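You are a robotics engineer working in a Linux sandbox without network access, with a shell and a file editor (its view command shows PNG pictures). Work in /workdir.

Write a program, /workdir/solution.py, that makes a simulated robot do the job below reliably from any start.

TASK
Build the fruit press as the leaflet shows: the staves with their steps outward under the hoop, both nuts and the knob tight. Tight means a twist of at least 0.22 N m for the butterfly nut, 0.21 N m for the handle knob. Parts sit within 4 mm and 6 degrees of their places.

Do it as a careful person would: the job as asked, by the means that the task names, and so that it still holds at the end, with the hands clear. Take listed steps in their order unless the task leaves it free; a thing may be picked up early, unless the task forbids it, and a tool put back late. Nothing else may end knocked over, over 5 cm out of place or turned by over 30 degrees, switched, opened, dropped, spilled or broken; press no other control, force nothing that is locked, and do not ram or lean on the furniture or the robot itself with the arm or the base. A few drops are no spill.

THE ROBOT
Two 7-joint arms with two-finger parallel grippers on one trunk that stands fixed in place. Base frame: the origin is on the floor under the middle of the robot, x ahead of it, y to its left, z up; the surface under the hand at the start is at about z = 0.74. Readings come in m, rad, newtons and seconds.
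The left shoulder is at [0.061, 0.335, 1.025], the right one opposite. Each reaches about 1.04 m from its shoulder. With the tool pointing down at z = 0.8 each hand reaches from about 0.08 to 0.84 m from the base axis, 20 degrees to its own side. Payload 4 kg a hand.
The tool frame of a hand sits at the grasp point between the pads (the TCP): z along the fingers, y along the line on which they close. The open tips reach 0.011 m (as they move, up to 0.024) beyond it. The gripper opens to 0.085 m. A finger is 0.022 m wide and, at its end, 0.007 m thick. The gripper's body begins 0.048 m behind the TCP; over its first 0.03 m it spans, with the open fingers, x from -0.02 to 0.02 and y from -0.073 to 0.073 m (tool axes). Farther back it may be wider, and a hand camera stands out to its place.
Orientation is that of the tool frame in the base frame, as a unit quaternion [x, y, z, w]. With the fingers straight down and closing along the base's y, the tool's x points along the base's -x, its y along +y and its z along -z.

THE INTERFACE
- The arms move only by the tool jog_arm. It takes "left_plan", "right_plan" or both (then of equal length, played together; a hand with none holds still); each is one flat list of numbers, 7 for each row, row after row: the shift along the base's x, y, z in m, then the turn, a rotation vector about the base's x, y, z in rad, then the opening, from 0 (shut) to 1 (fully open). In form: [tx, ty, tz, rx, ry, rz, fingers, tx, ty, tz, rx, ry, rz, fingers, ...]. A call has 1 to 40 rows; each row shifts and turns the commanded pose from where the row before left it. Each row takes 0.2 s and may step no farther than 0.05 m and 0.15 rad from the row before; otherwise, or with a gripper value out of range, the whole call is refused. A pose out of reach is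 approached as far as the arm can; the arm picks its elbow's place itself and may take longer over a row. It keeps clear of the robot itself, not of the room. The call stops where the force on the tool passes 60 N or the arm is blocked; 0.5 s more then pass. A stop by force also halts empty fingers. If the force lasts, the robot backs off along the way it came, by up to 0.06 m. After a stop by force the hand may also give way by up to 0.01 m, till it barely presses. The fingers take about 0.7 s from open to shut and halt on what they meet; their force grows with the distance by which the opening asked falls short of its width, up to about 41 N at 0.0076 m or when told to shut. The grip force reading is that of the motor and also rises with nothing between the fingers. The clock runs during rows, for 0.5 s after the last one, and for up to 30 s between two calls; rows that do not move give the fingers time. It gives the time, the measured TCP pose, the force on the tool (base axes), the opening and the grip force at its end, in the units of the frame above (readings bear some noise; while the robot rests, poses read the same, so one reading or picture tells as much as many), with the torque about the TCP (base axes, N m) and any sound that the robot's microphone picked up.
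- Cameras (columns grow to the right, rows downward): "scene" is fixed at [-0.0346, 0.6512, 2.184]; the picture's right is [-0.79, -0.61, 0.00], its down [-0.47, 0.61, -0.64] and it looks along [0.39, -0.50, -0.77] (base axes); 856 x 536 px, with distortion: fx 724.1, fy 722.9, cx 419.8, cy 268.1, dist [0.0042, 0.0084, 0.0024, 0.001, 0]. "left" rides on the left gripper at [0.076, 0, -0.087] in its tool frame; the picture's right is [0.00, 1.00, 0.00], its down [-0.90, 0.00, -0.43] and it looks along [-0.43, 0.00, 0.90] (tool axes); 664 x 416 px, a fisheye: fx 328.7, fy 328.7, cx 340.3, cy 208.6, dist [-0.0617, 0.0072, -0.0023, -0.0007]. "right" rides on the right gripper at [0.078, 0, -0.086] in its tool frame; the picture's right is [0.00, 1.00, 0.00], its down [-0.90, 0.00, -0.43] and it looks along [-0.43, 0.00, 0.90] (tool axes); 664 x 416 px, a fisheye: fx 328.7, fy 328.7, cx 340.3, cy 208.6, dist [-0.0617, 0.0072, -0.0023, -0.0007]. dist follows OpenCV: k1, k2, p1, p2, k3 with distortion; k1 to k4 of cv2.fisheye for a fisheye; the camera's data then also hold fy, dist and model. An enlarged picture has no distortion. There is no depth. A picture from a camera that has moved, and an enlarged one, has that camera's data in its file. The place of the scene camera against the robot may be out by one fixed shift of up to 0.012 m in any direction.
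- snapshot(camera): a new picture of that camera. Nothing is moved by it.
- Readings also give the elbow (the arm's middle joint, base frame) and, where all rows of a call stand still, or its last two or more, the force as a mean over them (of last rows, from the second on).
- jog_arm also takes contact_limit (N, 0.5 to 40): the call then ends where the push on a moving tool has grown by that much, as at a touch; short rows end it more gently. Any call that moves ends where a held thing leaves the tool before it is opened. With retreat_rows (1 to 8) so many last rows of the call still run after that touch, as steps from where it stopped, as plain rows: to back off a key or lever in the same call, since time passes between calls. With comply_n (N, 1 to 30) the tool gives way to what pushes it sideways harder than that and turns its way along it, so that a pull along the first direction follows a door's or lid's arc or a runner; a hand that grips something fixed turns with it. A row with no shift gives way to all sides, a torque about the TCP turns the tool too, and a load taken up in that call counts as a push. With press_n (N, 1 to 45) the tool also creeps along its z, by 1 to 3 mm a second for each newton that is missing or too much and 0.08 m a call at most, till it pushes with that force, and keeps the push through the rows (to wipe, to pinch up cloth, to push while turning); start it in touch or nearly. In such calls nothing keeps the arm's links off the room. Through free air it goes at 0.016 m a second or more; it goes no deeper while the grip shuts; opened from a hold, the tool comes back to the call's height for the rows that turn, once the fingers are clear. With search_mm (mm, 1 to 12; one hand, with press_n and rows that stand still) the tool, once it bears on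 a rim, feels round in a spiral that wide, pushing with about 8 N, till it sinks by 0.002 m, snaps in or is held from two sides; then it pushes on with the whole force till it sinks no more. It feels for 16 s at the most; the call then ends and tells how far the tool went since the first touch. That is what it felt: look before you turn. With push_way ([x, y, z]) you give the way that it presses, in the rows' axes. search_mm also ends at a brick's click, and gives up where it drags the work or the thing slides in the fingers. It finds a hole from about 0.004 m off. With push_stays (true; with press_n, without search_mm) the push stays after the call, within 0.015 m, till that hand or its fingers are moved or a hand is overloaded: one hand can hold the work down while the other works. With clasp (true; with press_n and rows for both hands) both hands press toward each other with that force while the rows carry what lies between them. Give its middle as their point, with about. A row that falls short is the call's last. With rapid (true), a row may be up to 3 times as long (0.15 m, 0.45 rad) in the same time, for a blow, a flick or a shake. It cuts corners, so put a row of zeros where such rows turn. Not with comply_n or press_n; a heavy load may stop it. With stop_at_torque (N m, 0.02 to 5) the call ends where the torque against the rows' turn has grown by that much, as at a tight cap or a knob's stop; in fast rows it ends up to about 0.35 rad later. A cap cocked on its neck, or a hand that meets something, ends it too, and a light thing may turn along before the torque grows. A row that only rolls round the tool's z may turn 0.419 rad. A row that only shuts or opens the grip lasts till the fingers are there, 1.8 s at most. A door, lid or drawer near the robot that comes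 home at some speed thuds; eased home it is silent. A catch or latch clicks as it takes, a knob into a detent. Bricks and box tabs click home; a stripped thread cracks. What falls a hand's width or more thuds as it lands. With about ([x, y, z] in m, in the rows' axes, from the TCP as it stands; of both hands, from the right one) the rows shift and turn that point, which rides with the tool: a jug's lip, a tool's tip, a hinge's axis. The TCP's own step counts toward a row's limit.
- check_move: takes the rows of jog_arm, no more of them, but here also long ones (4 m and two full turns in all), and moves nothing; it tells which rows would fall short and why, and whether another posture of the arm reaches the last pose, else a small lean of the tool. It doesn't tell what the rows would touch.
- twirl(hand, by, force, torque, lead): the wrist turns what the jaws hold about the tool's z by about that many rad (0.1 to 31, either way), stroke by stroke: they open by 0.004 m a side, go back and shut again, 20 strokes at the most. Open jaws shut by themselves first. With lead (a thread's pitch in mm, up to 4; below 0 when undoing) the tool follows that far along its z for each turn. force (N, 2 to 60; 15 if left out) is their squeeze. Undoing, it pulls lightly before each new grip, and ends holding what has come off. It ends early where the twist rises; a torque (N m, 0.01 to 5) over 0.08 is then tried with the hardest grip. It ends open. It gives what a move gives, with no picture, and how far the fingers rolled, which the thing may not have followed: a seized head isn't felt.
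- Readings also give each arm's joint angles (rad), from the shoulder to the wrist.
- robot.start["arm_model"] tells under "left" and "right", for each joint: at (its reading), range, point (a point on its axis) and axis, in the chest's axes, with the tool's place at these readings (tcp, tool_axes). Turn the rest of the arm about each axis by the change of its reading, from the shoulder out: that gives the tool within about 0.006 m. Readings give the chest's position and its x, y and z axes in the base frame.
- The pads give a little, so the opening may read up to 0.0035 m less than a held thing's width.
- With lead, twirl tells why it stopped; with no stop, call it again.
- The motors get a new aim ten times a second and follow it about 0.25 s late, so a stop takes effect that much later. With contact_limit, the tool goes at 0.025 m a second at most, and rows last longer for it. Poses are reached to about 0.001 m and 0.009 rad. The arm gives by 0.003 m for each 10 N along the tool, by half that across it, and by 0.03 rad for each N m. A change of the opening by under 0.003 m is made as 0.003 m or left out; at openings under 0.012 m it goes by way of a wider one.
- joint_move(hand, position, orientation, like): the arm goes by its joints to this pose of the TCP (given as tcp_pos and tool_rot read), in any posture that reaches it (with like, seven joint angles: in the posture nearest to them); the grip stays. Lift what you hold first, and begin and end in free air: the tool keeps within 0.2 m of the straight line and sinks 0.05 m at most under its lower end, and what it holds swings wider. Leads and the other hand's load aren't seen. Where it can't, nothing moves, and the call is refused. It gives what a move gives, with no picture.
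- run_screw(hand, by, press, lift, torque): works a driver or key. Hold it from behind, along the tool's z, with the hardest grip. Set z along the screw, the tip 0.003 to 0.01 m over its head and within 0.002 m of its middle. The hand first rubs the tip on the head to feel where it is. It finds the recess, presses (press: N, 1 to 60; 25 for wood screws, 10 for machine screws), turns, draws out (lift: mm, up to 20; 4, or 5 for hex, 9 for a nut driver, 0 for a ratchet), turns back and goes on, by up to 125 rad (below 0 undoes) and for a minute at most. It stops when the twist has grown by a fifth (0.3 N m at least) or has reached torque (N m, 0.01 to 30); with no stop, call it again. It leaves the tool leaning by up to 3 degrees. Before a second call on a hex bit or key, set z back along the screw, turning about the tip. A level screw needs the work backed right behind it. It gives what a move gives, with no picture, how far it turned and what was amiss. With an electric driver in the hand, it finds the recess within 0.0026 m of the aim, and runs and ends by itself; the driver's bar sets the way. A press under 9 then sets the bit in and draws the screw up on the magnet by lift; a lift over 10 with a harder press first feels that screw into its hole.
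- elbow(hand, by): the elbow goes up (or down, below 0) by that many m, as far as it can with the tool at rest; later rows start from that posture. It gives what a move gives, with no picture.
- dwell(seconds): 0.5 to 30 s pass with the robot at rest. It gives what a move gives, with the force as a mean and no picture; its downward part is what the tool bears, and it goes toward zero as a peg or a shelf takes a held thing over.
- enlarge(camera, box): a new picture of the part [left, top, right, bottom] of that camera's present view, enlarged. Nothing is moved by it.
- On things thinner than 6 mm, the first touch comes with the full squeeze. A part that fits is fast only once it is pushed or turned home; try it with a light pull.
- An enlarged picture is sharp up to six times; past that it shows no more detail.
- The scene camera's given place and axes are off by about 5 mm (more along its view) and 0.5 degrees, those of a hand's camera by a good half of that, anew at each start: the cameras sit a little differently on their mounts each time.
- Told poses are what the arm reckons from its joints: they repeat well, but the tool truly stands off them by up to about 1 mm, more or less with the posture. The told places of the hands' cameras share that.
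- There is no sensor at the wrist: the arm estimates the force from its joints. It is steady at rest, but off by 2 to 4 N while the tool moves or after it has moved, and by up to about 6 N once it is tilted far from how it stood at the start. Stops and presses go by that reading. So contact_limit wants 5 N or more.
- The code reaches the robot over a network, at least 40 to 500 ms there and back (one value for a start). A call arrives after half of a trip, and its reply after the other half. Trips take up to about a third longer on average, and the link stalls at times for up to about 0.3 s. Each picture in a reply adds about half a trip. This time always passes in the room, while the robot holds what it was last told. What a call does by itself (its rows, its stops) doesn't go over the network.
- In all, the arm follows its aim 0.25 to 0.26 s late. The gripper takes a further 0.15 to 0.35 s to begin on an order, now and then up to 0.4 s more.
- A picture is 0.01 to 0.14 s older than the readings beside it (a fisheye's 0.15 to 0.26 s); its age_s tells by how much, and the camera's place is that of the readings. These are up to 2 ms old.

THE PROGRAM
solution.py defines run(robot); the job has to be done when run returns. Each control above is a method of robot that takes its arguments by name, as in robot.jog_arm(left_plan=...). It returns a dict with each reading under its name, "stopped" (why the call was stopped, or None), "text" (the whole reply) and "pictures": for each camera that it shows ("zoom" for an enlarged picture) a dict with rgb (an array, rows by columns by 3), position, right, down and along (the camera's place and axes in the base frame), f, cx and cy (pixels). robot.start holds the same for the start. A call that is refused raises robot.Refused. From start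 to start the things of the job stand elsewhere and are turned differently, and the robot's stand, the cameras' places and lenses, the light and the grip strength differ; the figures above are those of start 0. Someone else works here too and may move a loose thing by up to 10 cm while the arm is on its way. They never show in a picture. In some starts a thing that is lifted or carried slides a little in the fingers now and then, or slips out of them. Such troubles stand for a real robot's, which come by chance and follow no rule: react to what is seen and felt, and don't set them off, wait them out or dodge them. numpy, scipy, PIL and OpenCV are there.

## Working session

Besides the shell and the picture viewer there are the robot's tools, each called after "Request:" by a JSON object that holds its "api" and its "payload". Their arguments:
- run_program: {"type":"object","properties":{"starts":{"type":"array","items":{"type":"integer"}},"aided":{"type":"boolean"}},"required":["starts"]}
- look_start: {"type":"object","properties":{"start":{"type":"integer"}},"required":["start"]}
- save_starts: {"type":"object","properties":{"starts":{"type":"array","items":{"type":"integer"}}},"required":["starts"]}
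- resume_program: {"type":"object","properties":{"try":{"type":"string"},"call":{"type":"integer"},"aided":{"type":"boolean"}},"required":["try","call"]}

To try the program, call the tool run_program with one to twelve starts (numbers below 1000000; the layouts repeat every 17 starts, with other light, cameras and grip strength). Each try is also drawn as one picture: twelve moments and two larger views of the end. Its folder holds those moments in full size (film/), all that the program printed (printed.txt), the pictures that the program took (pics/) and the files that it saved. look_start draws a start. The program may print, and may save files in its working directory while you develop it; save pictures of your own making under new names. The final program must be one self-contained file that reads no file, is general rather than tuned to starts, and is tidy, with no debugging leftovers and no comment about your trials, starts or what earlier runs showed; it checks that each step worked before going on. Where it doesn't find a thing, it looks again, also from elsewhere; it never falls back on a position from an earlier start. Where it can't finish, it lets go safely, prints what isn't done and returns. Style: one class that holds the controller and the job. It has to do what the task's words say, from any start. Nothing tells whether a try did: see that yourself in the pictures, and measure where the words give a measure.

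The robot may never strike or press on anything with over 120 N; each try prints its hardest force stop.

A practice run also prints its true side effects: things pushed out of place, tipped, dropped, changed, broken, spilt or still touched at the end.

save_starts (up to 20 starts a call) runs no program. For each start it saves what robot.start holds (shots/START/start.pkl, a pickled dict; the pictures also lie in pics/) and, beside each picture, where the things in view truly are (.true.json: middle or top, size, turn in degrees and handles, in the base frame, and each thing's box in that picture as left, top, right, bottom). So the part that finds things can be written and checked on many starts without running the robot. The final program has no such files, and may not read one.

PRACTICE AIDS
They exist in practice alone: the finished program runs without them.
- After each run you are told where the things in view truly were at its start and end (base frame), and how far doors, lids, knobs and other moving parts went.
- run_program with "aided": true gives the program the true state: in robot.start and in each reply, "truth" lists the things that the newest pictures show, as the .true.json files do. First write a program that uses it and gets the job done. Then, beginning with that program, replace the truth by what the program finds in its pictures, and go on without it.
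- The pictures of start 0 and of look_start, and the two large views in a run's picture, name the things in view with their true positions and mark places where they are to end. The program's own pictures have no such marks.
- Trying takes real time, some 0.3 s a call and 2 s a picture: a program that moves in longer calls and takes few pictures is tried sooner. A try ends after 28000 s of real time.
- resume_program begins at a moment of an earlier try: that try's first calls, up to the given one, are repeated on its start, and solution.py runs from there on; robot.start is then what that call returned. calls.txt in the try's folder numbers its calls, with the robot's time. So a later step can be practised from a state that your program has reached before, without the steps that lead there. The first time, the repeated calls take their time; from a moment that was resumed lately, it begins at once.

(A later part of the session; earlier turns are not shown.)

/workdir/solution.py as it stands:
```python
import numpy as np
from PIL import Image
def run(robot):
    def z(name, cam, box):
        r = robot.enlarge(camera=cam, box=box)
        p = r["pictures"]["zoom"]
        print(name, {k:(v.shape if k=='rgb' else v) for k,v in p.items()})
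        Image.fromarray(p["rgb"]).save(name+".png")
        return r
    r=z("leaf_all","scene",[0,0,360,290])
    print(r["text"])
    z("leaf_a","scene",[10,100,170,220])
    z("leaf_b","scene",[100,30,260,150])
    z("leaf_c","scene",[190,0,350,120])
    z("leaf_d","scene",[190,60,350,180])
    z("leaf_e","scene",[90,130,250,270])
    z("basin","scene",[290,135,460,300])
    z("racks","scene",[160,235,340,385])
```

Request:
{"api": "run_program", "payload": {"starts": [3], "aided": true}}

```text
start 3: the program ran to its end; ended at 5 s after 8 calls; force stops 0; side effects: none; picture: runs/002_start3/film.png
truly, at the start (base frame, m): press basin middle [0.633, -0.13, 0.829], turned 101.0 degrees; stave middle [0.581, 0.186, 0.796], turned 88.0 degrees; stave middle [0.58, 0.15, 0.796], turned 88.0 degrees; stave middle [0.579, 0.114, 0.796], turned 88.0 degrees; stave middle [0.577, 0.078, 0.796], turned 88.0 degrees; stave middle [0.576, 0.042, 0.796], turned 88.0 degrees; stave middle [0.648, 0.209, 0.796], turned 122.0 degrees; stave middle [0.667, 0.179, 0.796], turned 122.0 degrees; stave middle [0.686, 0.149, 0.796], turned 122.0 degrees; stave middle [0.705, 0.118, 0.796], turned 122.0 degrees; stave middle [0.725, 0.088, 0.796], turned 122.0 degrees; hoop middle [0.444, 0.144, 0.748], turned -90.0 degrees; press beam middle [0.603, -0.445, 0.796], turned 102.0 degrees; press handle middle [0.438, -0.482, 0.746], turned 22.0 degrees; butterfly nut middle [0.434, -0.402, 0.75], turned -76.0 degrees; butterfly nut middle [0.373, -0.085, 0.75], turned -63.0 degrees
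truly, at the end (base frame, m): press basin middle [0.633, -0.13, 0.829], turned 101.0 degrees; stave middle [0.581, 0.186, 0.796], turned 88.0 degrees; stave middle [0.58, 0.15, 0.796], turned 88.0 degrees; stave middle [0.579, 0.114, 0.796], turned 88.0 degrees; stave middle [0.577, 0.078, 0.796], turned 88.0 degrees; stave middle [0.576, 0.042, 0.796], turned 88.0 degrees; stave middle [0.648, 0.209, 0.796], turned 122.0 degrees; stave middle [0.667, 0.179, 0.796], turned 122.0 degrees; stave middle [0.686, 0.149, 0.796], turned 122.0 degrees; stave middle [0.705, 0.118, 0.796], turned 122.0 degrees; stave middle [0.725, 0.088, 0.796], turned 122.0 degrees; hoop middle [0.444, 0.144, 0.748], turned -90.0 degrees; press beam middle [0.603, -0.445, 0.796], turned 102.0 degrees; press handle middle [0.438, -0.482, 0.746], turned 22.0 degrees; butterfly nut middle [0.434, -0.402, 0.75], turned -76.0 degrees; butterfly nut middle [0.373, -0.085, 0.75], turned -63.0 degrees
leaf_all {'position': array([ 0.3805, -0.0161,  1.7659]), 'right': array([-0.6786, -0.7345,  0.    ]), 'down': array([-0.7229,  0.6678, -0.1773]), 'along': array([ 0.1303, -0.1203, -0.9841]), 'f': 1166.1, 'cx': 805.8, 'cy': 496.1, 'age_s': 0.111, 'rgb': (537, 856, 3)}
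1.84 times; it has an f, cx and cy of its own
leaf_a {'position': array([ 0.3805, -0.0161,  1.7659]), 'right': array([-0.6786, -0.7345,  0.    ]), 'down': array([-0.7229,  0.6678, -0.1773]), 'along': array([ 0.1303, -0.1203, -0.9841]), 'f': 2819.6, 'cx': 1897.4, 'cy': 752.4, 'age_s': 0.103, 'rgb': (537, 856, 3)}
leaf_b {'position': array([ 0.3805, -0.0161,  1.7659]), 'right': array([-0.6786, -0.7345,  0.    ]), 'down': array([-0.7229,  0.6678, -0.1773]), 'along': array([ 0.1303, -0.1203, -0.9841]), 'f': 2815.8, 'cx': 1496.0, 'cy': 1064.0, 'age_s': 0.108, 'rgb': (537, 856, 3)}
leaf_c {'position': array([ 0.3805, -0.0161,  1.7659]), 'right': array([-0.6786, -0.7345,  0.    ]), 'down': array([-0.7229,  0.6678, -0.1773]), 'along': array([ 0.1303, -0.1203, -0.9841]), 'f': 2813.9, 'cx': 1095.1, 'cy': 1197.2, 'age_s': 0.126, 'rgb': (537, 856, 3)}
leaf_d {'position': array([ 0.3805, -0.0161,  1.7659]), 'right': array([-0.6786, -0.7345,  0.    ]), 'down': array([-0.7229,  0.6678, -0.1773]), 'along': array([ 0.1303, -0.1203, -0.9841]), 'f': 2813.9, 'cx': 1095.1, 'cy': 929.4, 'age_s': 0.111, 'rgb': (537, 856, 3)}
leaf_e {'position': array([ 0.3805, -0.0161,  1.7659]), 'right': array([-0.6786, -0.7345,  0.    ]), 'down': array([-0.7229,  0.6678, -0.1773]), 'along': array([ 0.1303, -0.1203, -0.9841]), 'f': 2415.4, 'cx': 1382.0, 'cy': 529.6, 'age_s': 0.103, 'rgb': (537, 856, 3)}
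basin {'position': array([ 0.3805, -0.0161,  1.7659]), 'right': array([-0.6786, -0.7345,  0.    ]), 'down': array([-0.7229,  0.6678, -0.1773]), 'along': array([ 0.1303, -0.1203, -0.9841]), 'f': 2052.2, 'cx': 573.4, 'cy': 433.0, 'age_s': 0.132, 'rgb': (537, 856, 3)}
racks {'position': array([ 0.3805, -0.0161,  1.7659]), 'right': array([-0.6786, -0.7345,  0.    ]), 'down': array([-0.7229,  0.6678, -0.1773]), 'along': array([ 0.1303, -0.1203, -0.9841]), 'f': 2258.1, 'cx': 1034.0, 'cy': 119.3, 'age_s': 0.12, 'rgb': (537, 856, 3)}
```

```bash
cd /workdir; ls -R runs/002_start3; cat runs/002_start3/calls.txt; python3 -c "
from PIL import Image
d='/workdir/runs/002_start3/'
import glob,os
W,H=856,537
im=Image.new('RGB',(W*2,H*3))
for i,s in enumerate(['leaf_all','leaf_a','leaf_b','leaf_c','leaf_d','leaf_e']):
    f=glob.glob(d+'**/'+s+'.png',recursive=True)[0]
    im.paste(Image.open(f),((i%2)*W,(i//2)*H))
im.save('/tmp/a.png')
"
```

```text
runs/002_start3:
basin.png
calls.txt
film
film.png
leaf_a.png
leaf_all.png
leaf_b.png
leaf_c.png
leaf_d.png
leaf_e.png
pics
printed.txt
racks.png
solution.py

runs/002_start3/film:
00_0s.png
01_0s.png
02_0s.png
03_0s.png
04_0s.png
05_0s.png
06_5s.png
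07_5s.png
08_5s.png
09_5s.png
10_5s.png
11_5s.png

runs/002_start3/pics:
000_left.json
000_left.png
000_right.json
000_right.png
000_scene.json
000_scene.png
001_zoom.json
001_zoom.png
002_zoom.json
002_zoom.png
003_zoom.json
003_zoom.png
004_zoom.json
004_zoom.png
005_zoom.json
005_zoom.png
006_zoom.json
006_zoom.png
007_zoom.json
007_zoom.png
008_zoom.json
008_zoom.png
1 0.2 s enlarge
2 0.9 s enlarge
3 1.5 s enlarge
4 2.2 s enlarge
5 2.8 s enlarge
6 3.5 s enlarge
7 4.2 s enlarge
8 4.9 s enlarge
```

View /tmp/a.png

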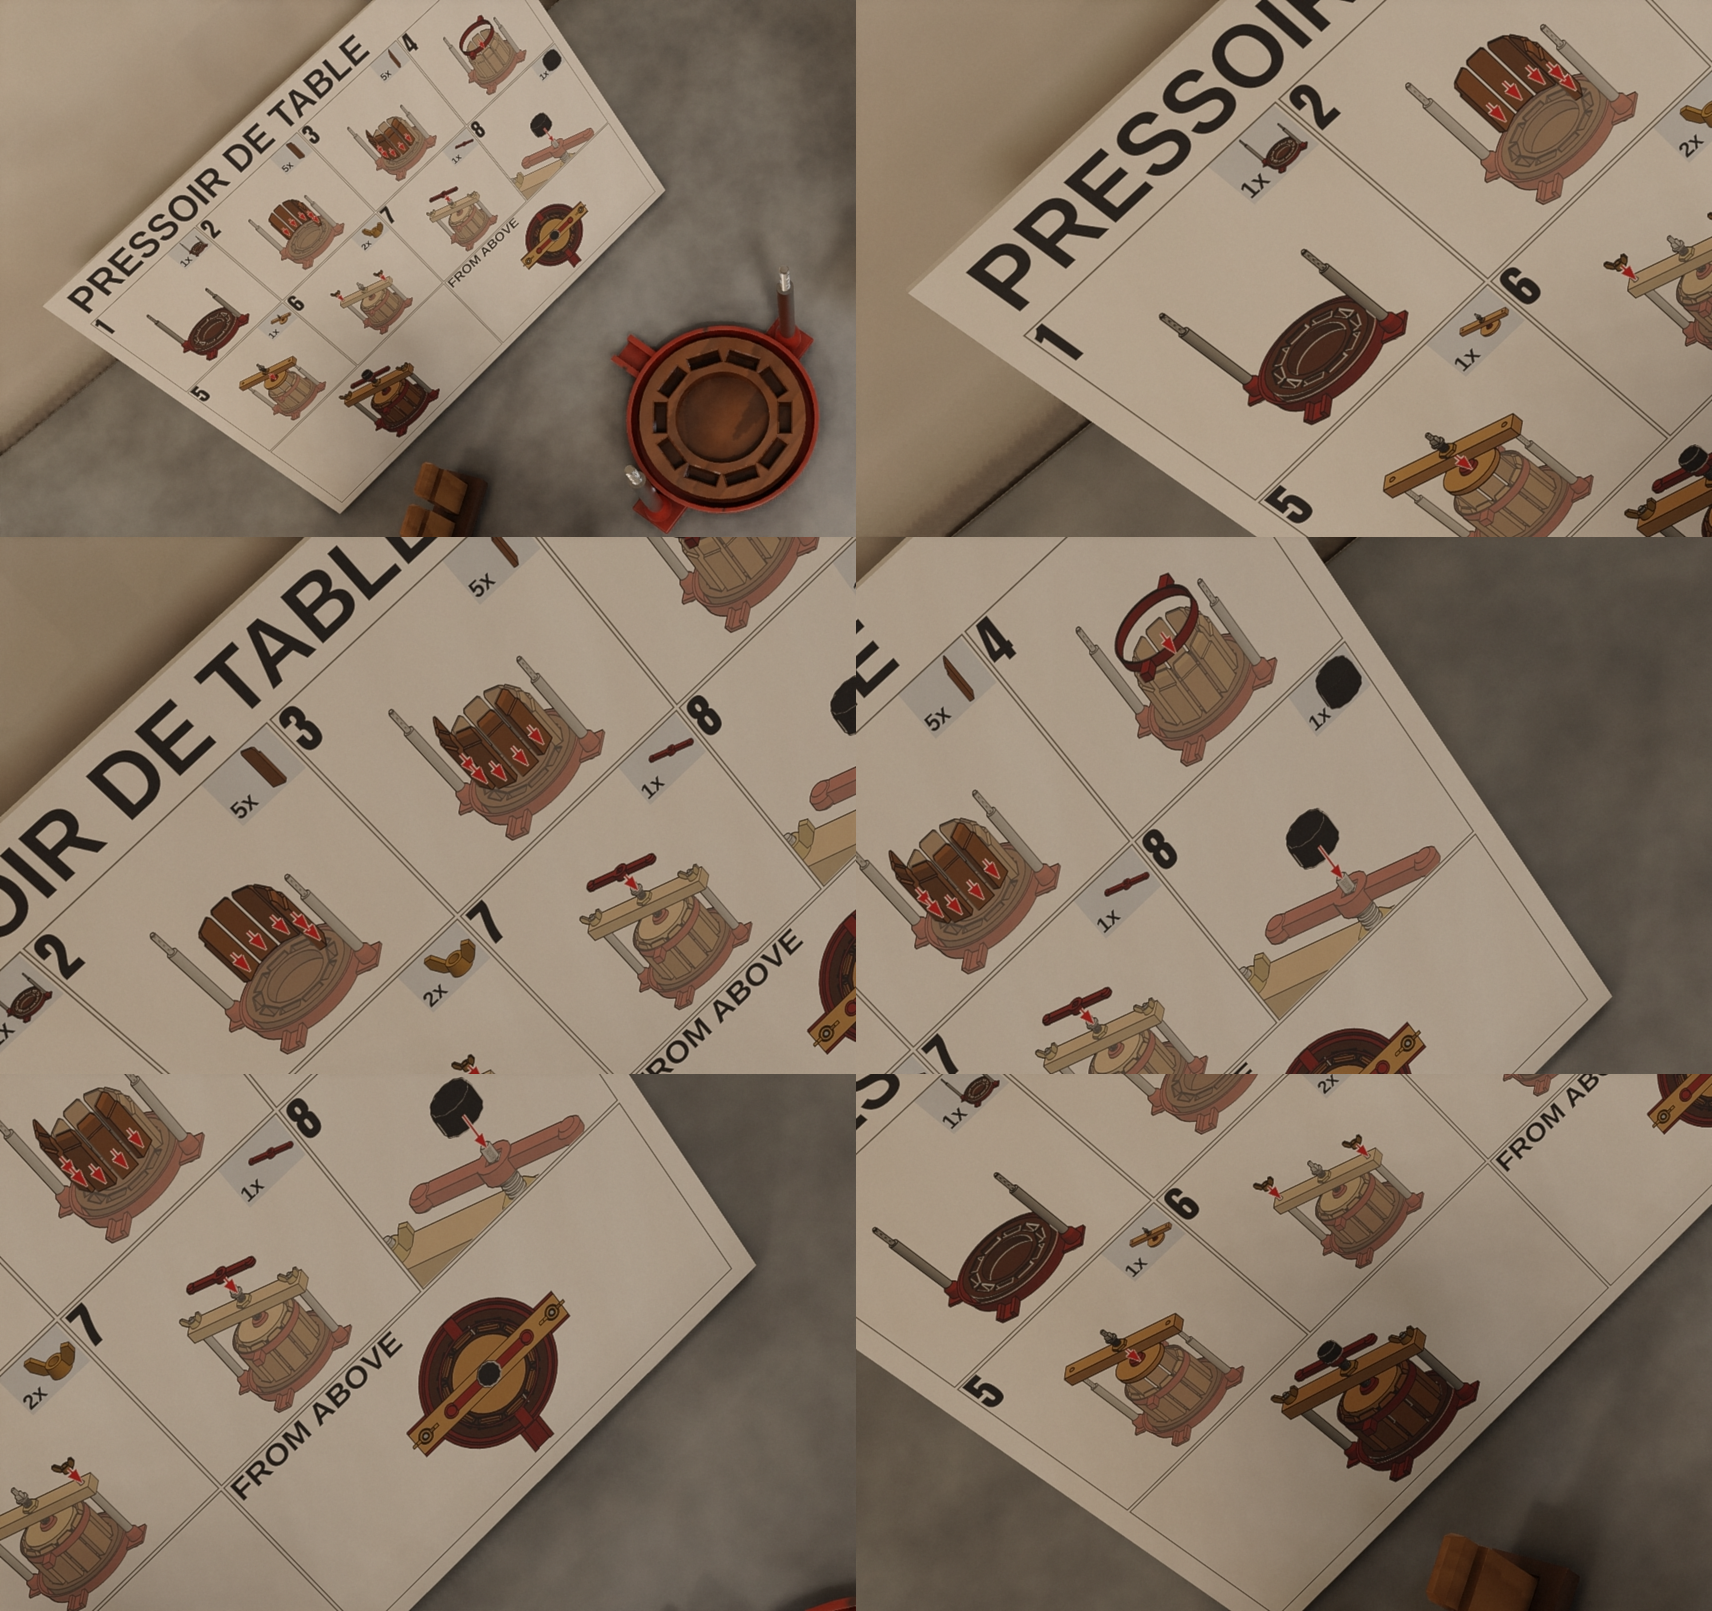

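```bash
cd /workdir; python3 -c "
from PIL import Image
d='/workdir/runs/002_start3/'
W,H=856,537
im=Image.new('RGB',(W*2,H))
for i,s in enumerate(['basin','racks']):
    im.paste(Image.open(d+s+'.png'),((i%2)*W,(i//2)*H))
im.save('/tmp/a.png')
"
```

```text
(no output)
```

View /tmp/a.png

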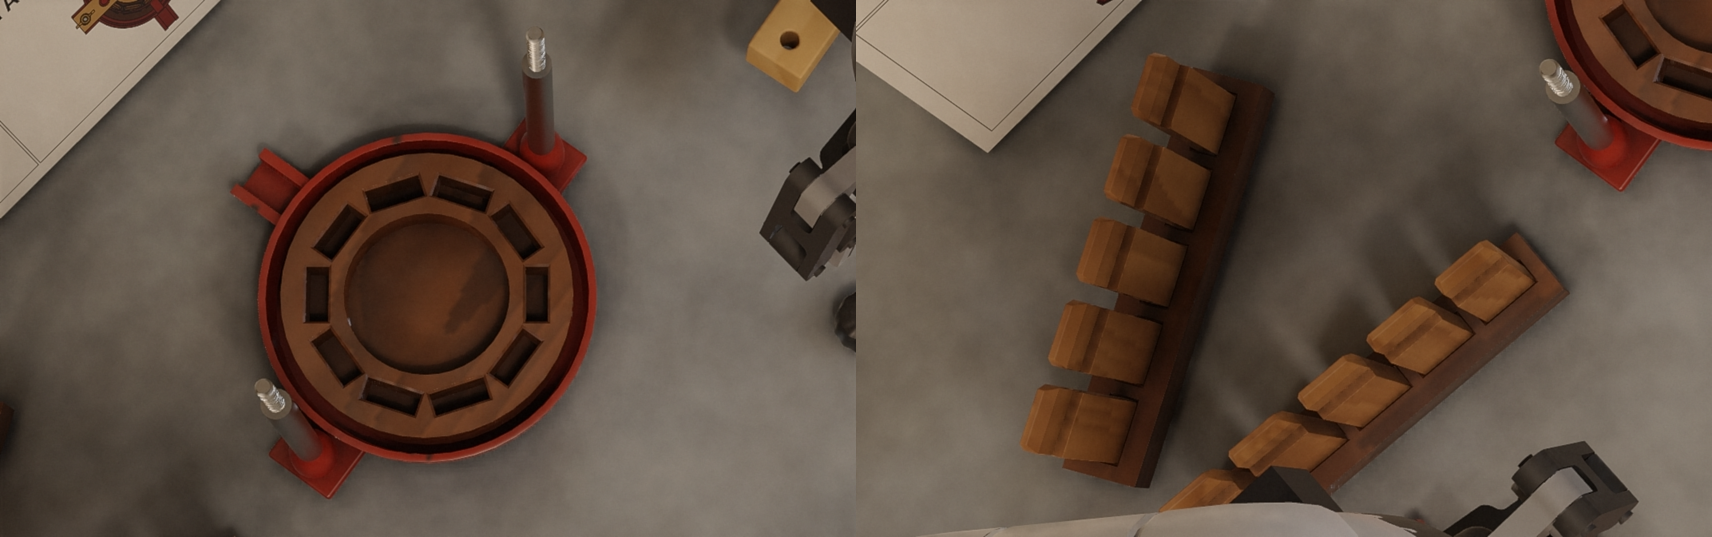

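View /workdir/runs/002_start3/film.png

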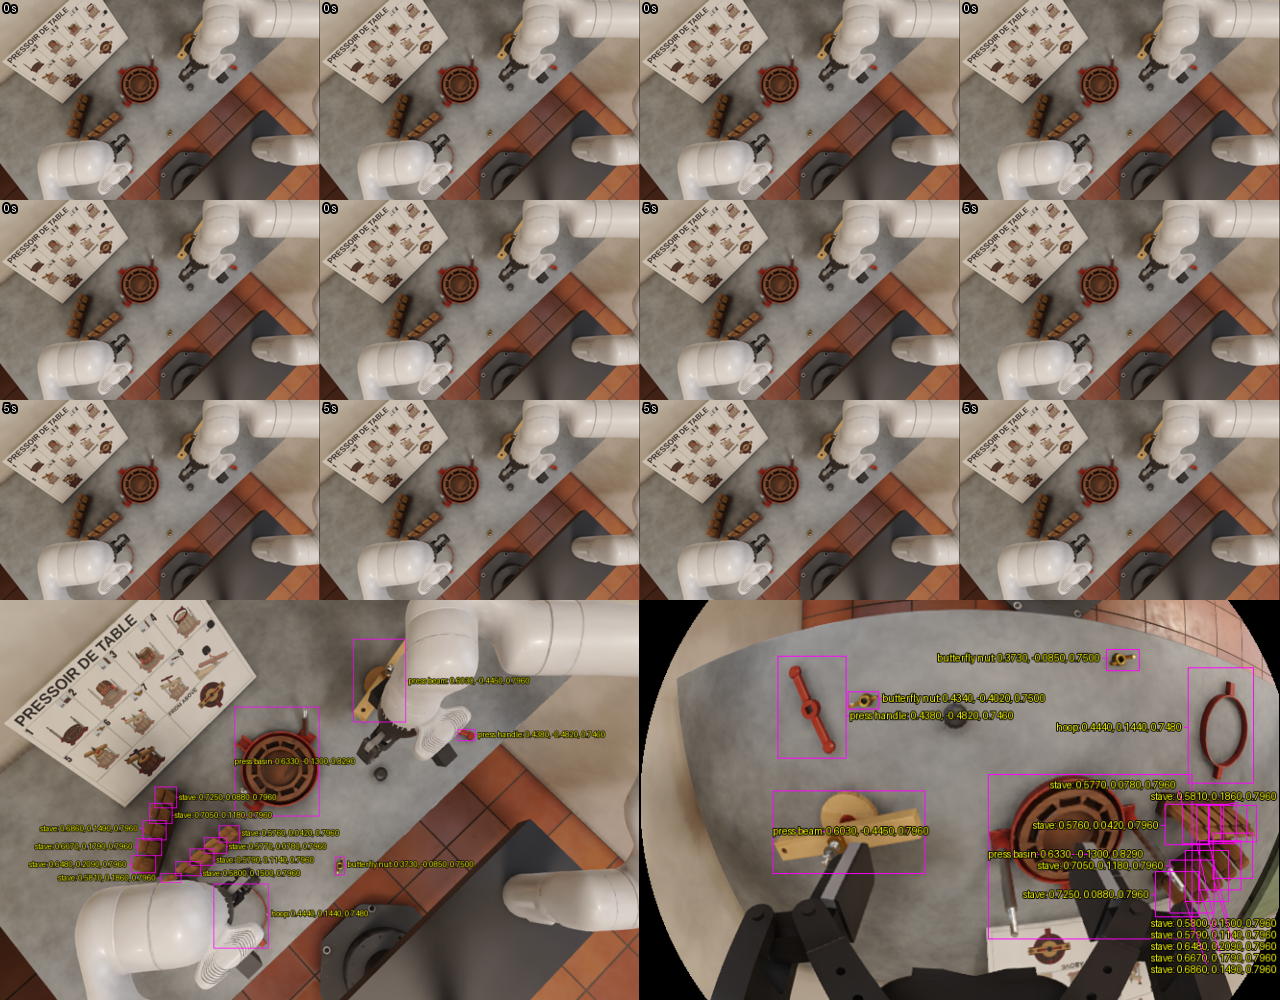

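```bash
mkdir -p /workdir/dev; cd /workdir; cat > dev/lib0.py <<'EOF'
import numpy as np, cv2, time, pickle
from scipy.spatial.transform import Rotation as Rot
def Rz(a): return Rot.from_rotvec([0,0,a]).as_matrix()
DOWN=np.diag([-1.,1,-1])
CAM_P=np.array([0.077,0,-0.087]); 
CAM_R=np.array([[0,1,0],[-0.9026,0,-0.4305],[-0.4305,0,0.9026]]).T  # columns: right, down, along in tool
class Dev:
    def __init__(s,robot):
        s.r=robot; s.last=dict(robot.start); s.open={'left':1.,'right':1.}; s.n=0
    def upd(s,r):
        for k,v in r.items():
            if k!='pictures': s.last[k]=v
        return r
    def pose(s,h):
        return np.array(s.last[h+'_tcp_pos']), Rot.from_quat(s.last[h+'_tool_rot']).as_matrix()
    def move(s,h,p,R=None,op=None,step=0.04,rstep=0.14,**kw):
        p0,R0=s.pose(h)
        if R is None: R=R0
        if op is not None: s.open[h]=op
        d=np.array(p)-p0; w=Rot.from_matrix(R@R0.T).as_rotvec()
        n=int(max(1,np.ceil(np.linalg.norm(d)/step),np.ceil(np.linalg.norm(w)/rstep)))
        row=list(d/n)+list(w/n)+[s.open[h]]
        while n>0:
            k=min(n,40); n-=k
            t=time.time()
            r=s.upd(s.r.jog_arm(**{h+'_plan':[float(x) for x in row*k]},**kw))
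            if r['stopped']: print('STOPPED',r['stopped']); break
        p1,R1=s.pose(h)
        print('move',h,np.round(p,4),'err mm',np.round((p1-p)*1000,2),'rot',np.round(Rot.from_matrix(R1@R.T).as_rotvec(),4),'pics',list(r.get('pictures',{})),'t',r['time'])
        return r
    def view(s,h,target,dist,yaw,tilt):
        """camera looks at target from dist; tilt = angle of the view from vertical"""
        a=np.radians(tilt)-np.arcsin(0.4305)
        R=Rz(np.radians(yaw))@Rot.from_rotvec([0,-a,0]).as_matrix()@DOWN
        along=R@CAM_R[:,2]
        p=np.array(target)-dist*along-R@CAM_P
        return p,R
    def zoom(s,h,name,box):
        r=s.r.enlarge(camera=h,box=[int(b) for b in box]); p=r['pictures']['zoom']
        s.save(name,p,h); return p
    def snap(s,h,name):
        r=s.r.snapshot(camera=h); p=r['pictures'][h]; s.save(name,p,h); return p
    def save(s,name,p,h):
        d=dict(p); 
        if h!='scene': d['tcp'],d['R']=s.pose(h); d['q']=s.last[h+'_joint angles']
        d['hand']=h
        cv2.imwrite(name+'.png',p['rgb'][:,:,::-1]); d.pop('rgb'); pickle.dump(d,open(name+'.pkl','wb'))
EOF
cat > dev/ex1.py <<'EOF'
def run(robot):
    d=Dev(robot)
    T={}
    for t in robot.start['truth']:
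        T.setdefault(t['name'],[]).append(t)
    print(robot.start['truth'])
    r=d.move('left',[0.45,0.40,1.05],DOWN)
    print(r['text']); print(r.keys())
    b=np.array([0.629,0.022,0.77])
    for i,(dist,yaw,tilt) in enumerate([(0.30,0,0),(0.30,-60,25),(0.30,40,25)]):
        p,R=d.view('right' if 0 else 'left',b,dist,yaw,tilt)
        p[2]=max(p[2],0.97)
        d.move('left',p,R)
        d.zoom('left',f'b{i}',[190,90,490,320])
    d.snap('left','raw')
EOF
cat dev/lib0.py dev/ex1.py > solution.py; python3 - <<'EOF'
import pickle
d=pickle.load(open('/workdir/shots/12/start.pkl','rb')); print(d['text'])
EOF
```

```text
time: 0.0
left_tcp_pos: [0.473, 0.2675, 1.0318]
left_tool_rot: [-0.001, 1.0, 0.0, 0.0]
left_contact_force: [0.0, 0.0, 0.0]
left_moment: [0.0, 0.0, 0.0]
left_width: 0.0851
left_gripper_force: 0.0
left_joint angles: [-0.574, 0.497, -1.124, 1.55, 0.454, 1.384, 2.552]
left_elbow: [0.219, 0.4439, 1.397]
right_tcp_pos: [0.4384, -0.1374, 1.0597]
right_tool_rot: [-0.001, 1.0, -0.001, 0.0]
right_contact_force: [0.0, 0.0, 0.0]
right_moment: [0.0, 0.0, 0.0]
right_width: 0.0851
right_gripper_force: 0.1
right_joint angles: [-0.031, 0.363, -0.723, 1.464, 0.241, 1.407, 2.445]
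right_elbow: [0.2052, -0.342, 1.4199]
chest position: [0.0, 0.0003, 1.0249]
chest axes: [[1.0, 0.0, 0.0], [0.0, 1.0, 0.0], [0.0, 0.0, 1.0]]
```

Request:
{"api": "run_program", "payload": {"starts": [12], "aided": true}}

```text
start 12: the program ran to its end; ended at 13 s after 8 calls; force stops 0; side effects: none; picture: runs/003_start12/film.png
truly, at the start (base frame, m): press basin middle [0.629, 0.022, 0.829], turned 3.0 degrees; stave middle [0.584, 0.376, 0.796], turned 84.0 degrees; stave middle [0.58, 0.34, 0.796], turned 84.0 degrees; stave middle [0.577, 0.305, 0.796], turned 84.0 degrees; stave middle [0.573, 0.269, 0.796], turned 84.0 degrees; stave middle [0.569, 0.233, 0.796], turned 84.0 degrees; stave middle [0.649, 0.419, 0.796], turned 92.0 degrees; stave middle [0.651, 0.383, 0.796], turned 92.0 degrees; stave middle [0.652, 0.347, 0.796], turned 92.0 degrees; stave middle [0.653, 0.311, 0.796], turned 92.0 degrees; stave middle [0.654, 0.275, 0.796], turned 92.0 degrees; hoop middle [0.422, 0.339, 0.748], turned 134.0 degrees; press beam middle [0.648, -0.247, 0.796], turned -94.0 degrees; press handle middle [0.513, -0.333, 0.746], turned 104.0 degrees; butterfly nut middle [0.405, 0.119, 0.75], turned 96.0 degrees; butterfly nut middle [0.477, -0.138, 0.75], turned -90.0 degrees
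truly, at the end (base frame, m): press basin middle [0.629, 0.022, 0.829], turned 3.0 degrees; stave middle [0.584, 0.376, 0.796], turned 84.0 degrees; stave middle [0.58, 0.34, 0.796], turned 84.0 degrees; stave middle [0.577, 0.305, 0.796], turned 84.0 degrees; stave middle [0.573, 0.269, 0.796], turned 84.0 degrees; stave middle [0.569, 0.233, 0.796], turned 84.0 degrees; stave middle [0.649, 0.419, 0.796], turned 92.0 degrees; stave middle [0.651, 0.383, 0.796], turned 92.0 degrees; stave middle [0.652, 0.347, 0.796], turned 92.0 degrees; stave middle [0.653, 0.311, 0.796], turned 92.0 degrees; stave middle [0.654, 0.275, 0.796], turned 92.0 degrees; hoop middle [0.422, 0.339, 0.748], turned 134.0 degrees; press beam middle [0.648, -0.247, 0.796], turned -94.0 degrees; press handle middle [0.513, -0.333, 0.746], turned 104.0 degrees; butterfly nut middle [0.405, 0.119, 0.75], turned 96.0 degrees; butterfly nut middle [0.477, -0.138, 0.75], turned -90.0 degrees
oot_top_z': [0.745, 0.847]}, {'name': 'stave', 'centre': [0.654, 0.275, 0.796], 'size': [0.028, 0.011, 0.102], 'yaw': 92.0, 'tilt': 0, 'foot_top_z': [0.745, 0.847]}, {'name': 'hoop', 'centre': [0.422, 0.339, 0.748], 'size': [0.124, 0.168, 0.016], 'yaw': 134.0, 'tilt': 0, 'foot_top_z': [0.74, 0.756]}, {'name': 'press beam', 'centre': [0.648, -0.247, 0.796], 'size': [0.224, 0.092, 0.112], 'yaw': -94.0, 'tilt': 0, 'foot_top_z': [0.74, 0.852]}, {'name': 'press handle', 'centre': [0.513, -0.333, 0.746], 'size': [0.134, 0.026, 0.012], 'yaw': 104.0, 'tilt': 0, 'foot_top_z': [0.74, 0.752]}, {'name': 'butterfly nut', 'centre': [0.405, 0.119, 0.75], 'size': [0.038, 0.018, 0.021], 'yaw': 96.0, 'tilt': 0, 'foot_top_z': [0.74, 0.761]}, {'name': 'butterfly nut', 'centre': [0.477, -0.138, 0.75], 'size': [0.038, 0.018, 0.021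], 'yaw': -90.0, 'tilt': 0, 'foot_top_z': [0.74, 0.761]}]
move left [0.45 0.4  1.05] err mm [-0.1 -0.2  0.4] rot [-0.004  0.     0.   ] pics [] t 1.5
time: 1.5
left_tcp_pos: [0.4499, 0.3998, 1.0504]
left_tool_rot: [0.0, 1.0, -0.002, 0.0]
left_contact_force: [0.1, -1.0, -0.7]
left_moment: [0.15, -0.09, -0.09]
left_width: 0.0851
left_gripper_force: 0.0
left_joint angles: [-0.986, 0.449, -1.201, 1.571, 0.419, 1.412, 2.894]
left_elbow: [0.15, 0.4829, 1.406]
right_tcp_pos: [0.4385, -0.1374, 1.0597]
right_tool_rot: [-0.001, 1.0, -0.001, -0.001]
right_contact_force: [-0.9, -0.9, 0.8]
right_moment: [0.11, -0.16, 0.1]
right_width: 0.0851
right_gripper_force: 0.1
right_joint angles: [-0.031, 0.363, -0.723, 1.464, 0.241, 1.407, 2.445]
right_elbow: [0.2052, -0.342, 1.4199]
left joints allow a turn about the tool's z of: [0.873, -6.283]
chest position: [0.0, 0.0003, 1.0249]
chest axes: [[1.0, 0.0, 0.0], [0.0, 1.0, 0.0], [0.0, 0.0, 1.0]]
dict_keys(['stopped', 'text', 'time', 'left_tcp_pos', 'left_tool_rot', 'left_contact_force', 'left_moment', 'left_width', 'left_gripper_force', 'left_joint angles', 'left_elbow', 'right_tcp_pos', 'right_tool_rot', 'right_contact_force', 'right_moment', 'right_width', 'right_gripper_force', 'right_joint angles', 'right_elbow', "left joints allow a turn about the tool's z of", 'chest position', 'chest axes', 'truth', 'pictures'])
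move left [0.661 0.022 0.97 ] err mm [-52.45  95.    21.2 ] rot [-0.0043 -0.1318 -0.0011] pics [] t 5.3
move left [0.6037 0.0658 0.97  ] err mm [-0.53  5.83  1.8 ] rot [0.0127 0.0299 0.111 ] pics [] t 8.8
move left [ 0.5903 -0.0105  0.97  ] err mm [ 0.12  0.49 -0.2 ] rot [0.0073 0.0003 0.0023] pics [] t 12.4
```

```bash
cd /workdir; cat > dev/mont.py <<'EOF'
import sys,cv2,numpy as np
def mont(files,cols=2,out='/tmp/a.png',scale=1.0,label=True,gain=1.0):
    ims=[cv2.imread(f) if isinstance(f,str) else f for f in files]
    ims=[cv2.resize(i,None,fx=scale,fy=scale,interpolation=cv2.INTER_AREA if scale<1 else cv2.INTER_CUBIC) if scale!=1 else i for i in ims]
    H=max(i.shape[0] for i in ims); W=max(i.shape[1] for i in ims)
    rows=(len(ims)+cols-1)//cols
    o=np.zeros((rows*H,cols*W,3),np.uint8)
    for k,i in enumerate(ims):
        y,x=(k//cols)*H,(k%cols)*W
        o[y:y+i.shape[0],x:x+i.shape[1]]=np.clip(i*gain,0,255) if gain!=1 else i
        if label and isinstance(files[k],str): cv2.putText(o,'/'.join(files[k].split('/')[-1:])[:-4],(x+4,y+16),0,0.5,(0,255,255),1)
    cv2.imwrite(out,o)
if __name__=='__main__':
    mont(sys.argv[3:],int(sys.argv[1]),scale=float(sys.argv[2]))
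EOF
d=runs/003_start12; python3 dev/mont.py 2 1 $d/b0.png $d/b1.png $d/b2.png $d/raw.png; python3 -c "
import pickle; print(pickle.load(open('$d/b2.pkl','rb'))); print(pickle.load(open('$d/raw.pkl','rb')))"
```

```text
{'position': array([ 0.5319, -0.0593,  1.0567]), 'right': array([-0.6407,  0.7678,  0.0047]), 'down': array([0.6969, 0.5789, 0.4232]), 'along': array([ 0.3221,  0.2744, -0.906 ]), 'f': 626.6, 'cx': 332.7, 'cy': 340.6, 'age_s': 0.181, 'tcp': array([ 0.5904, -0.01  ,  0.9698]), 'R': array([[-0.76453872, -0.64453968, -0.00701033],
       [-0.6445637 ,  0.76454873,  0.00169905],
       [ 0.00426463,  0.00581759, -0.99997398]]), 'q': [0.244, 1.126, -1.379, 0.749, 1.122, 1.777, 1.447], 'hand': 'left'}
{'position': array([ 0.5319, -0.0592,  1.0567]), 'right': array([-0.6399,  0.7684,  0.0044]), 'down': array([0.6974, 0.5784, 0.423 ]), 'along': array([ 0.3225,  0.2738, -0.9061]), 'f': 328.7, 'cx': 340.3, 'cy': 208.6, 'fy': 328.7, 'dist': array([-0.0617,  0.0072, -0.0023, -0.0007]), 'model': 'fisheye', 'age_s': 0.171, 'tcp': array([ 0.5904, -0.01  ,  0.9698]), 'R': array([[-0.76453872, -0.64453968, -0.00701033],
       [-0.6445637 ,  0.76454873,  0.00169905],
       [ 0.00426463,  0.00581759, -0.99997398]]), 'q': [0.244, 1.126, -1.379, 0.749, 1.122, 1.777, 1.447], 'hand': 'left'}
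```

View /tmp/a.png

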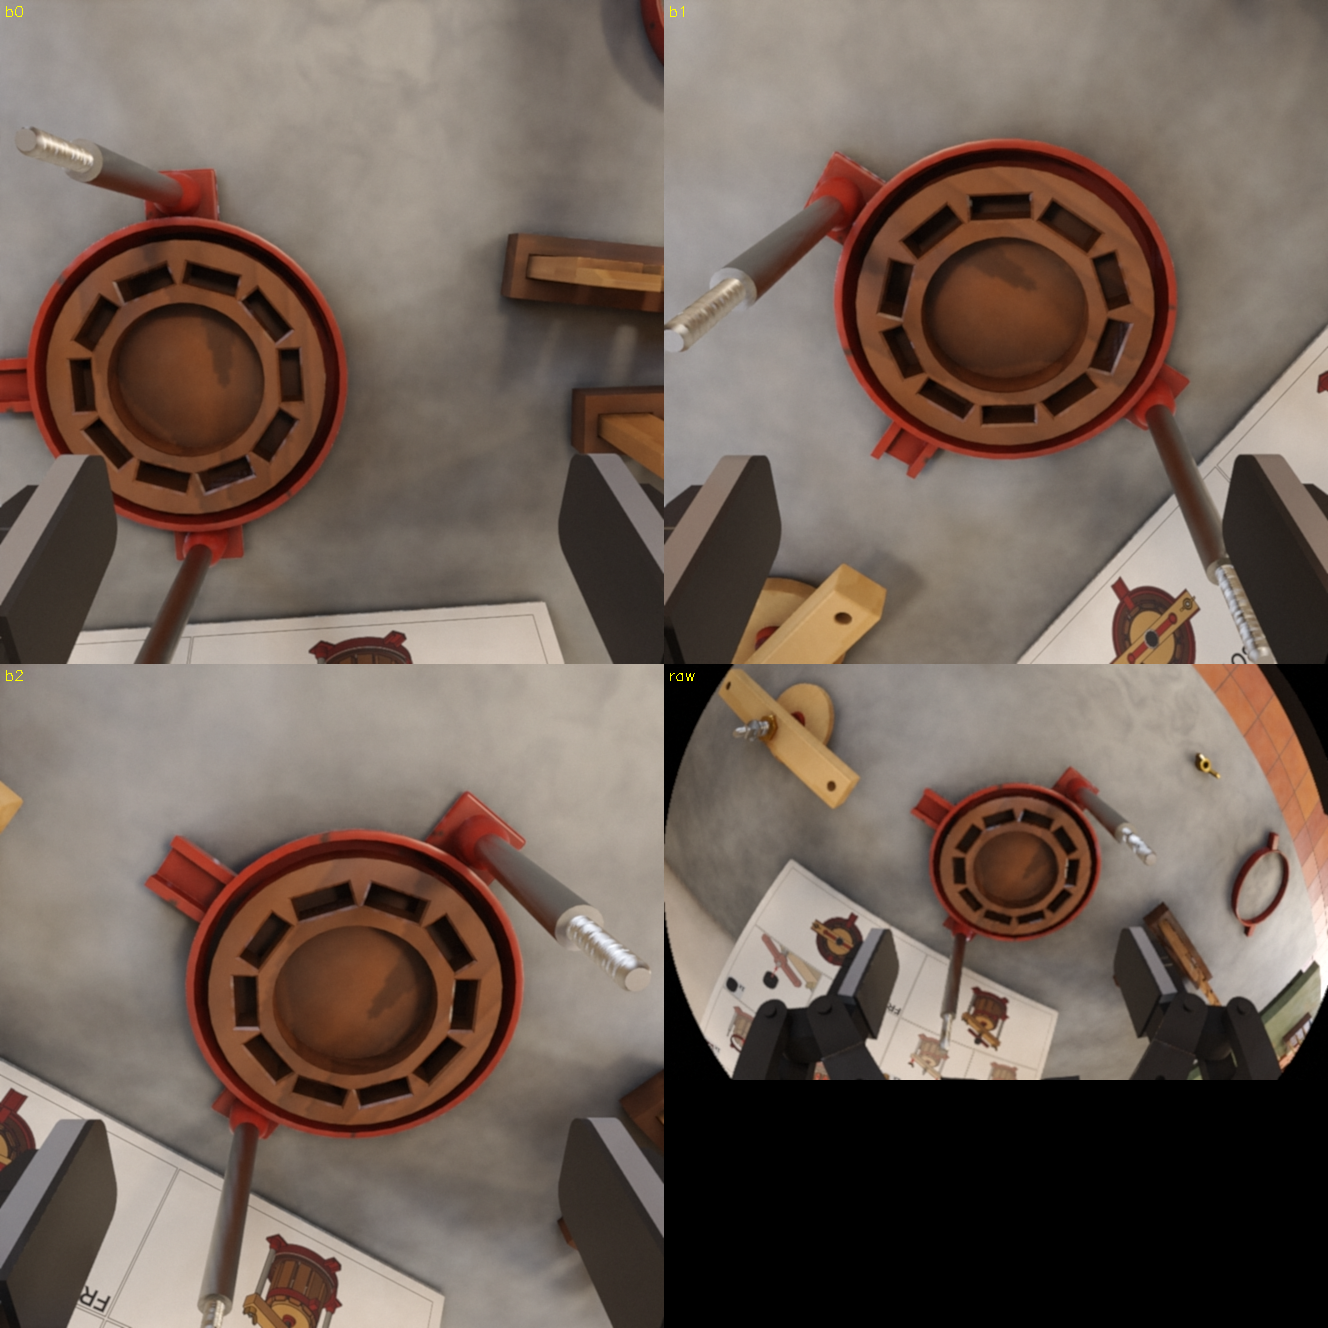

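```bash
cd /workdir; cat > dev/ex1.py <<'EOF'
def run(robot):
    d=Dev(robot)
    def look(h,name,t,dist,yaw,tilt,half,safe=1.0):
        p,R=d.view(h,t,dist,yaw,tilt)
        p0,R0=d.pose(h)
        if np.linalg.norm((p-p0)[:2])>0.25 or safe>max(p0[2],p[2]):
            d.move(h,[p0[0],p0[1],max(safe,p0[2])])
            d.move(h,[p[0],p[1],max(safe,p[2])],R)
        d.move(h,p,R)
        d.zoom(h,name,[340-half,208-half,340+half,208+half])
    d.move('right',[0.40,-0.45,1.05],DOWN)
    r=[0.577,0.305,0.80]
    look('left','r0',r,0.27,0,0,130)
    look('left','r1',r,0.27,0,55,130,0.9)
    look('left','r2',[0.577,0.305,0.83],0.20,0,60,60,0.9)
    look('left','r3',[0.584,0.376,0.80],0.25,-96,65,80)
    look('left','r4',[0.584,0.376,0.83],0.18,-96,65,55,0.85)
    look('left','r5',[0.584,0.376,0.80],0.25,-55,55,90,0.85)
    look('left','r6',[0.65,0.40,0.80],0.25,-125,55,90,0.95)
    hp=[0.422,0.339,0.748]
    look('left','h0',hp,0.25,0,0,125)
    look('left','h1',hp,0.25,-46,50,115,0.9)
    look('left','h2',hp,0.25,30,50,115,0.9)
    n=[0.405,0.119,0.75]
    look('left','n0',n,0.2,0,0,55,0.95)
    look('left','n1',n,0.2,6,60,55,0.85)
    look('left','n2',n,0.2,-84,60,55,0.9)
    d.move('left',[0.42,0.2,1.05])
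    d.move('left',[0.40,0.45,1.05],DOWN)
    b=[0.648,-0.247,0.80]
    look('right','m0',b,0.30,0,0,150)
    look('right','m1',b,0.28,-4,60,140,0.9)
    look('right','m2',[0.648,-0.247,0.83],0.18,-4,60,55,0.9)
    look('right','m3',[0.648,-0.247,0.83],0.18,-4,10,55,0.96)
    look('right','m4',b,0.30,70,55,100,0.96)
    g=[0.513,-0.333,0.746]
    look('right','g0',g,0.22,0,0,110)
    look('right','g1',g,0.22,14,55,110,0.85)
    d.snap('right','graw')
    b=[0.629,0.022,0.80]
    look('right','b0',b,0.33,0,0,150,1.05)
    look('right','b1',b,0.33,80,45,150,1.0)
    look('right','b2',b,0.33,0,45,150,1.0)
    look('right','b3',[0.629,0.022,0.77],0.33,60,15,75,1.0)
    look('right','b4',[0.53,0.027,0.90],0.18,60,60,55,1.0)
    d.move('right',[0.40,-0.3,1.1],DOWN)
    d.snap('right','raw')
EOF
cat dev/lib0.py dev/ex1.py > solution.py
```

```text
(no output)
```

Request:
{"api": "run_program", "payload": {"starts": [12]}}

```text
start 12: the program ran to its end; ended at 124 s after 86 calls; force stops 0; side effects: none; picture: runs/004_start12/film.png
truly, at the start (base frame, m): press basin middle [0.629, 0.022, 0.829], turned 3.0 degrees; stave middle [0.584, 0.376, 0.796], turned 84.0 degrees; stave middle [0.58, 0.34, 0.796], turned 84.0 degrees; stave middle [0.577, 0.305, 0.796], turned 84.0 degrees; stave middle [0.573, 0.269, 0.796], turned 84.0 degrees; stave middle [0.569, 0.233, 0.796], turned 84.0 degrees; stave middle [0.649, 0.419, 0.796], turned 92.0 degrees; stave middle [0.651, 0.383, 0.796], turned 92.0 degrees; stave middle [0.652, 0.347, 0.796], turned 92.0 degrees; stave middle [0.653, 0.311, 0.796], turned 92.0 degrees; stave middle [0.654, 0.275, 0.796], turned 92.0 degrees; hoop middle [0.422, 0.339, 0.748], turned 134.0 degrees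; press beam middle [0.648, -0.247, 0.796], turned -94.0 degrees; press handle middle [0.513, -0.333, 0.746], turned 104.0 degrees; butterfly nut middle [0.405, 0.119, 0.75], turned 96.0 degrees; butterfly nut middle [0.477, -0.138, 0.75], turned -90.0 degrees
truly, at the end (base frame, m): press basin middle [0.629, 0.022, 0.829], turned 3.0 degrees; stave middle [0.584, 0.376, 0.796], turned 84.0 degrees; stave middle [0.58, 0.34, 0.796], turned 84.0 degrees; stave middle [0.577, 0.305, 0.796], turned 84.0 degrees; stave middle [0.573, 0.269, 0.796], turned 84.0 degrees; stave middle [0.569, 0.233, 0.796], turned 84.0 degrees; stave middle [0.649, 0.419, 0.796], turned 92.0 degrees; stave middle [0.651, 0.383, 0.796], turned 92.0 degrees; stave middle [0.652, 0.347, 0.796], turned 92.0 degrees; stave middle [0.653, 0.311, 0.796], turned 92.0 degrees; stave middle [0.654, 0.275, 0.796], turned 92.0 degrees; hoop middle [0.422, 0.339, 0.748], turned 134.0 degrees; press beam middle [0.648, -0.247, 0.796], turned -94.0 degrees; press handle middle [0.513, -0.333, 0.746], turned 104.0 degrees; butterfly nut middle [0.405, 0.119, 0.75], turned 96.0 degrees; butterfly nut middle [0.477, -0.138, 0.75], turned -90.0 degrees
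019  0.0019] pics [] t 75.0
move right [ 0.6676 -0.2484  0.96  ] err mm [-0.75 -0.33 -0.9 ] rot [ 0.0021 -0.0015 -0.0032] pics [] t 78.1
move right [ 0.6676 -0.2484  0.9029] err mm [ 0.15 -0.43  0.45] rot [-0.0036  0.0046 -0.0023] pics [] t 79.3
move right [ 0.6678 -0.2488  0.96  ] err mm [-1.1  1.  -0.3] rot [ 0.0019 -0.0021 -0.0003] pics [] t 81.7
move right [ 0.6015 -0.3747  0.96  ] err mm [26.78 50.69 -0.6 ] rot [-0.1853  0.2854 -0.4977] pics [] t 85.2
move right [ 0.6015 -0.3747  0.9343] err mm [25.08 50.59 25.33] rot [-0.1801  0.2802 -0.487 ] pics [] t 86.1
move right [ 0.6266 -0.3241  1.    ] err mm [-1.7  1.3 -0.6] rot [-0.0066 -0.0035 -0.0096] pics [] t 87.9
move right [ 0.545 -0.333  1.   ] err mm [ 1.45 -1.6   0.7 ] rot [ 0.0081 -0.0016  0.0084] pics [] t 90.1
move right [ 0.545  -0.333   0.8543] err mm [-0.65 -0.1  -1.03] rot [-0.0024  0.0027 -0.0015] pics [] t 91.7
move right [ 0.4447 -0.35    0.8344] err mm [0.17 0.52 0.51] rot [ 0.0041 -0.0024  0.0014] pics [] t 95.0
move right [ 0.4449 -0.3495  1.05  ] err mm [0.1 0.3 0.5] rot [ 0.0002  0.0025 -0.0021] pics [] t 98.4
move right [0.661 0.022 1.05 ] err mm [-5.835e+01 -1.013e+02  1.000e-01] rot [ 0.0279 -0.2645  0.0595] pics [] t 102.2
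move right [0.661  0.022  1.0183] err mm [ -57.95 -100.6    31.67] rot [ 0.0279 -0.2645  0.0595] pics [] t 103.2
move right [ 0.6061 -0.1077  0.977 ] err mm [-0.13  8.02 20.76] rot [-0.0999  0.13   -0.3725] pics [] t 106.6
move right [ 0.606  -0.0997  1.    ] err mm [-0.3  0.5  0.3] rot [-0.0027  0.0008  0.    ] pics [] t 108.0
move right [0.4973 0.022  1.    ] err mm [-0.08  0.2   0.8 ] rot [ 0.0007 -0.0015 -0.0039] pics [] t 110.4
move right [0.4973 0.022  0.977 ] err mm [-0.98  0.3  -0.94] rot [0.     0.0009 0.    ] pics [] t 111.4
move right [0.4963 0.0223 1.    ] err mm [0.4 0.1 0.5] rot [0.002  0.002  0.0003] pics [] t 112.7
move right [ 6.162e-01 -1.000e-04  1.000e+00] err mm [-24.22   4.03  -0.6 ] rot [ 0.0564 -0.0914 -0.2001] pics [] t 115.2
move right [ 6.162e-01 -1.000e-04  9.892e-01] err mm [-24.02   3.93   9.22] rot [ 0.0555 -0.0942 -0.2017] pics [] t 116.2
move right [0.5922 0.0038 1.    ] err mm [-1.1  0.1  0.7] rot [0. 0. 0.] pics [] t 117.6
move right [ 0.5084 -0.0104  1.    ] err mm [ 0.38 -0.53  0.4 ] rot [-0.0021 -0.0068  0.0017] pics [] t 119.7
move right [ 0.5084 -0.0104  0.9619] err mm [-0.12  0.37 -0.82] rot [0.0033 0.0015 0.0001] pics [] t 120.7
move right [ 0.4 -0.3  1.1] err mm [0.2 0.  0. ] rot [ 0.002  0.    -0.004] pics [] t 123.7
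```

```bash
cd /workdir; d=runs/004_start12; python3 dev/mont.py 3 0.8 $d/r[0-5].png
```

```text
(no output)
```

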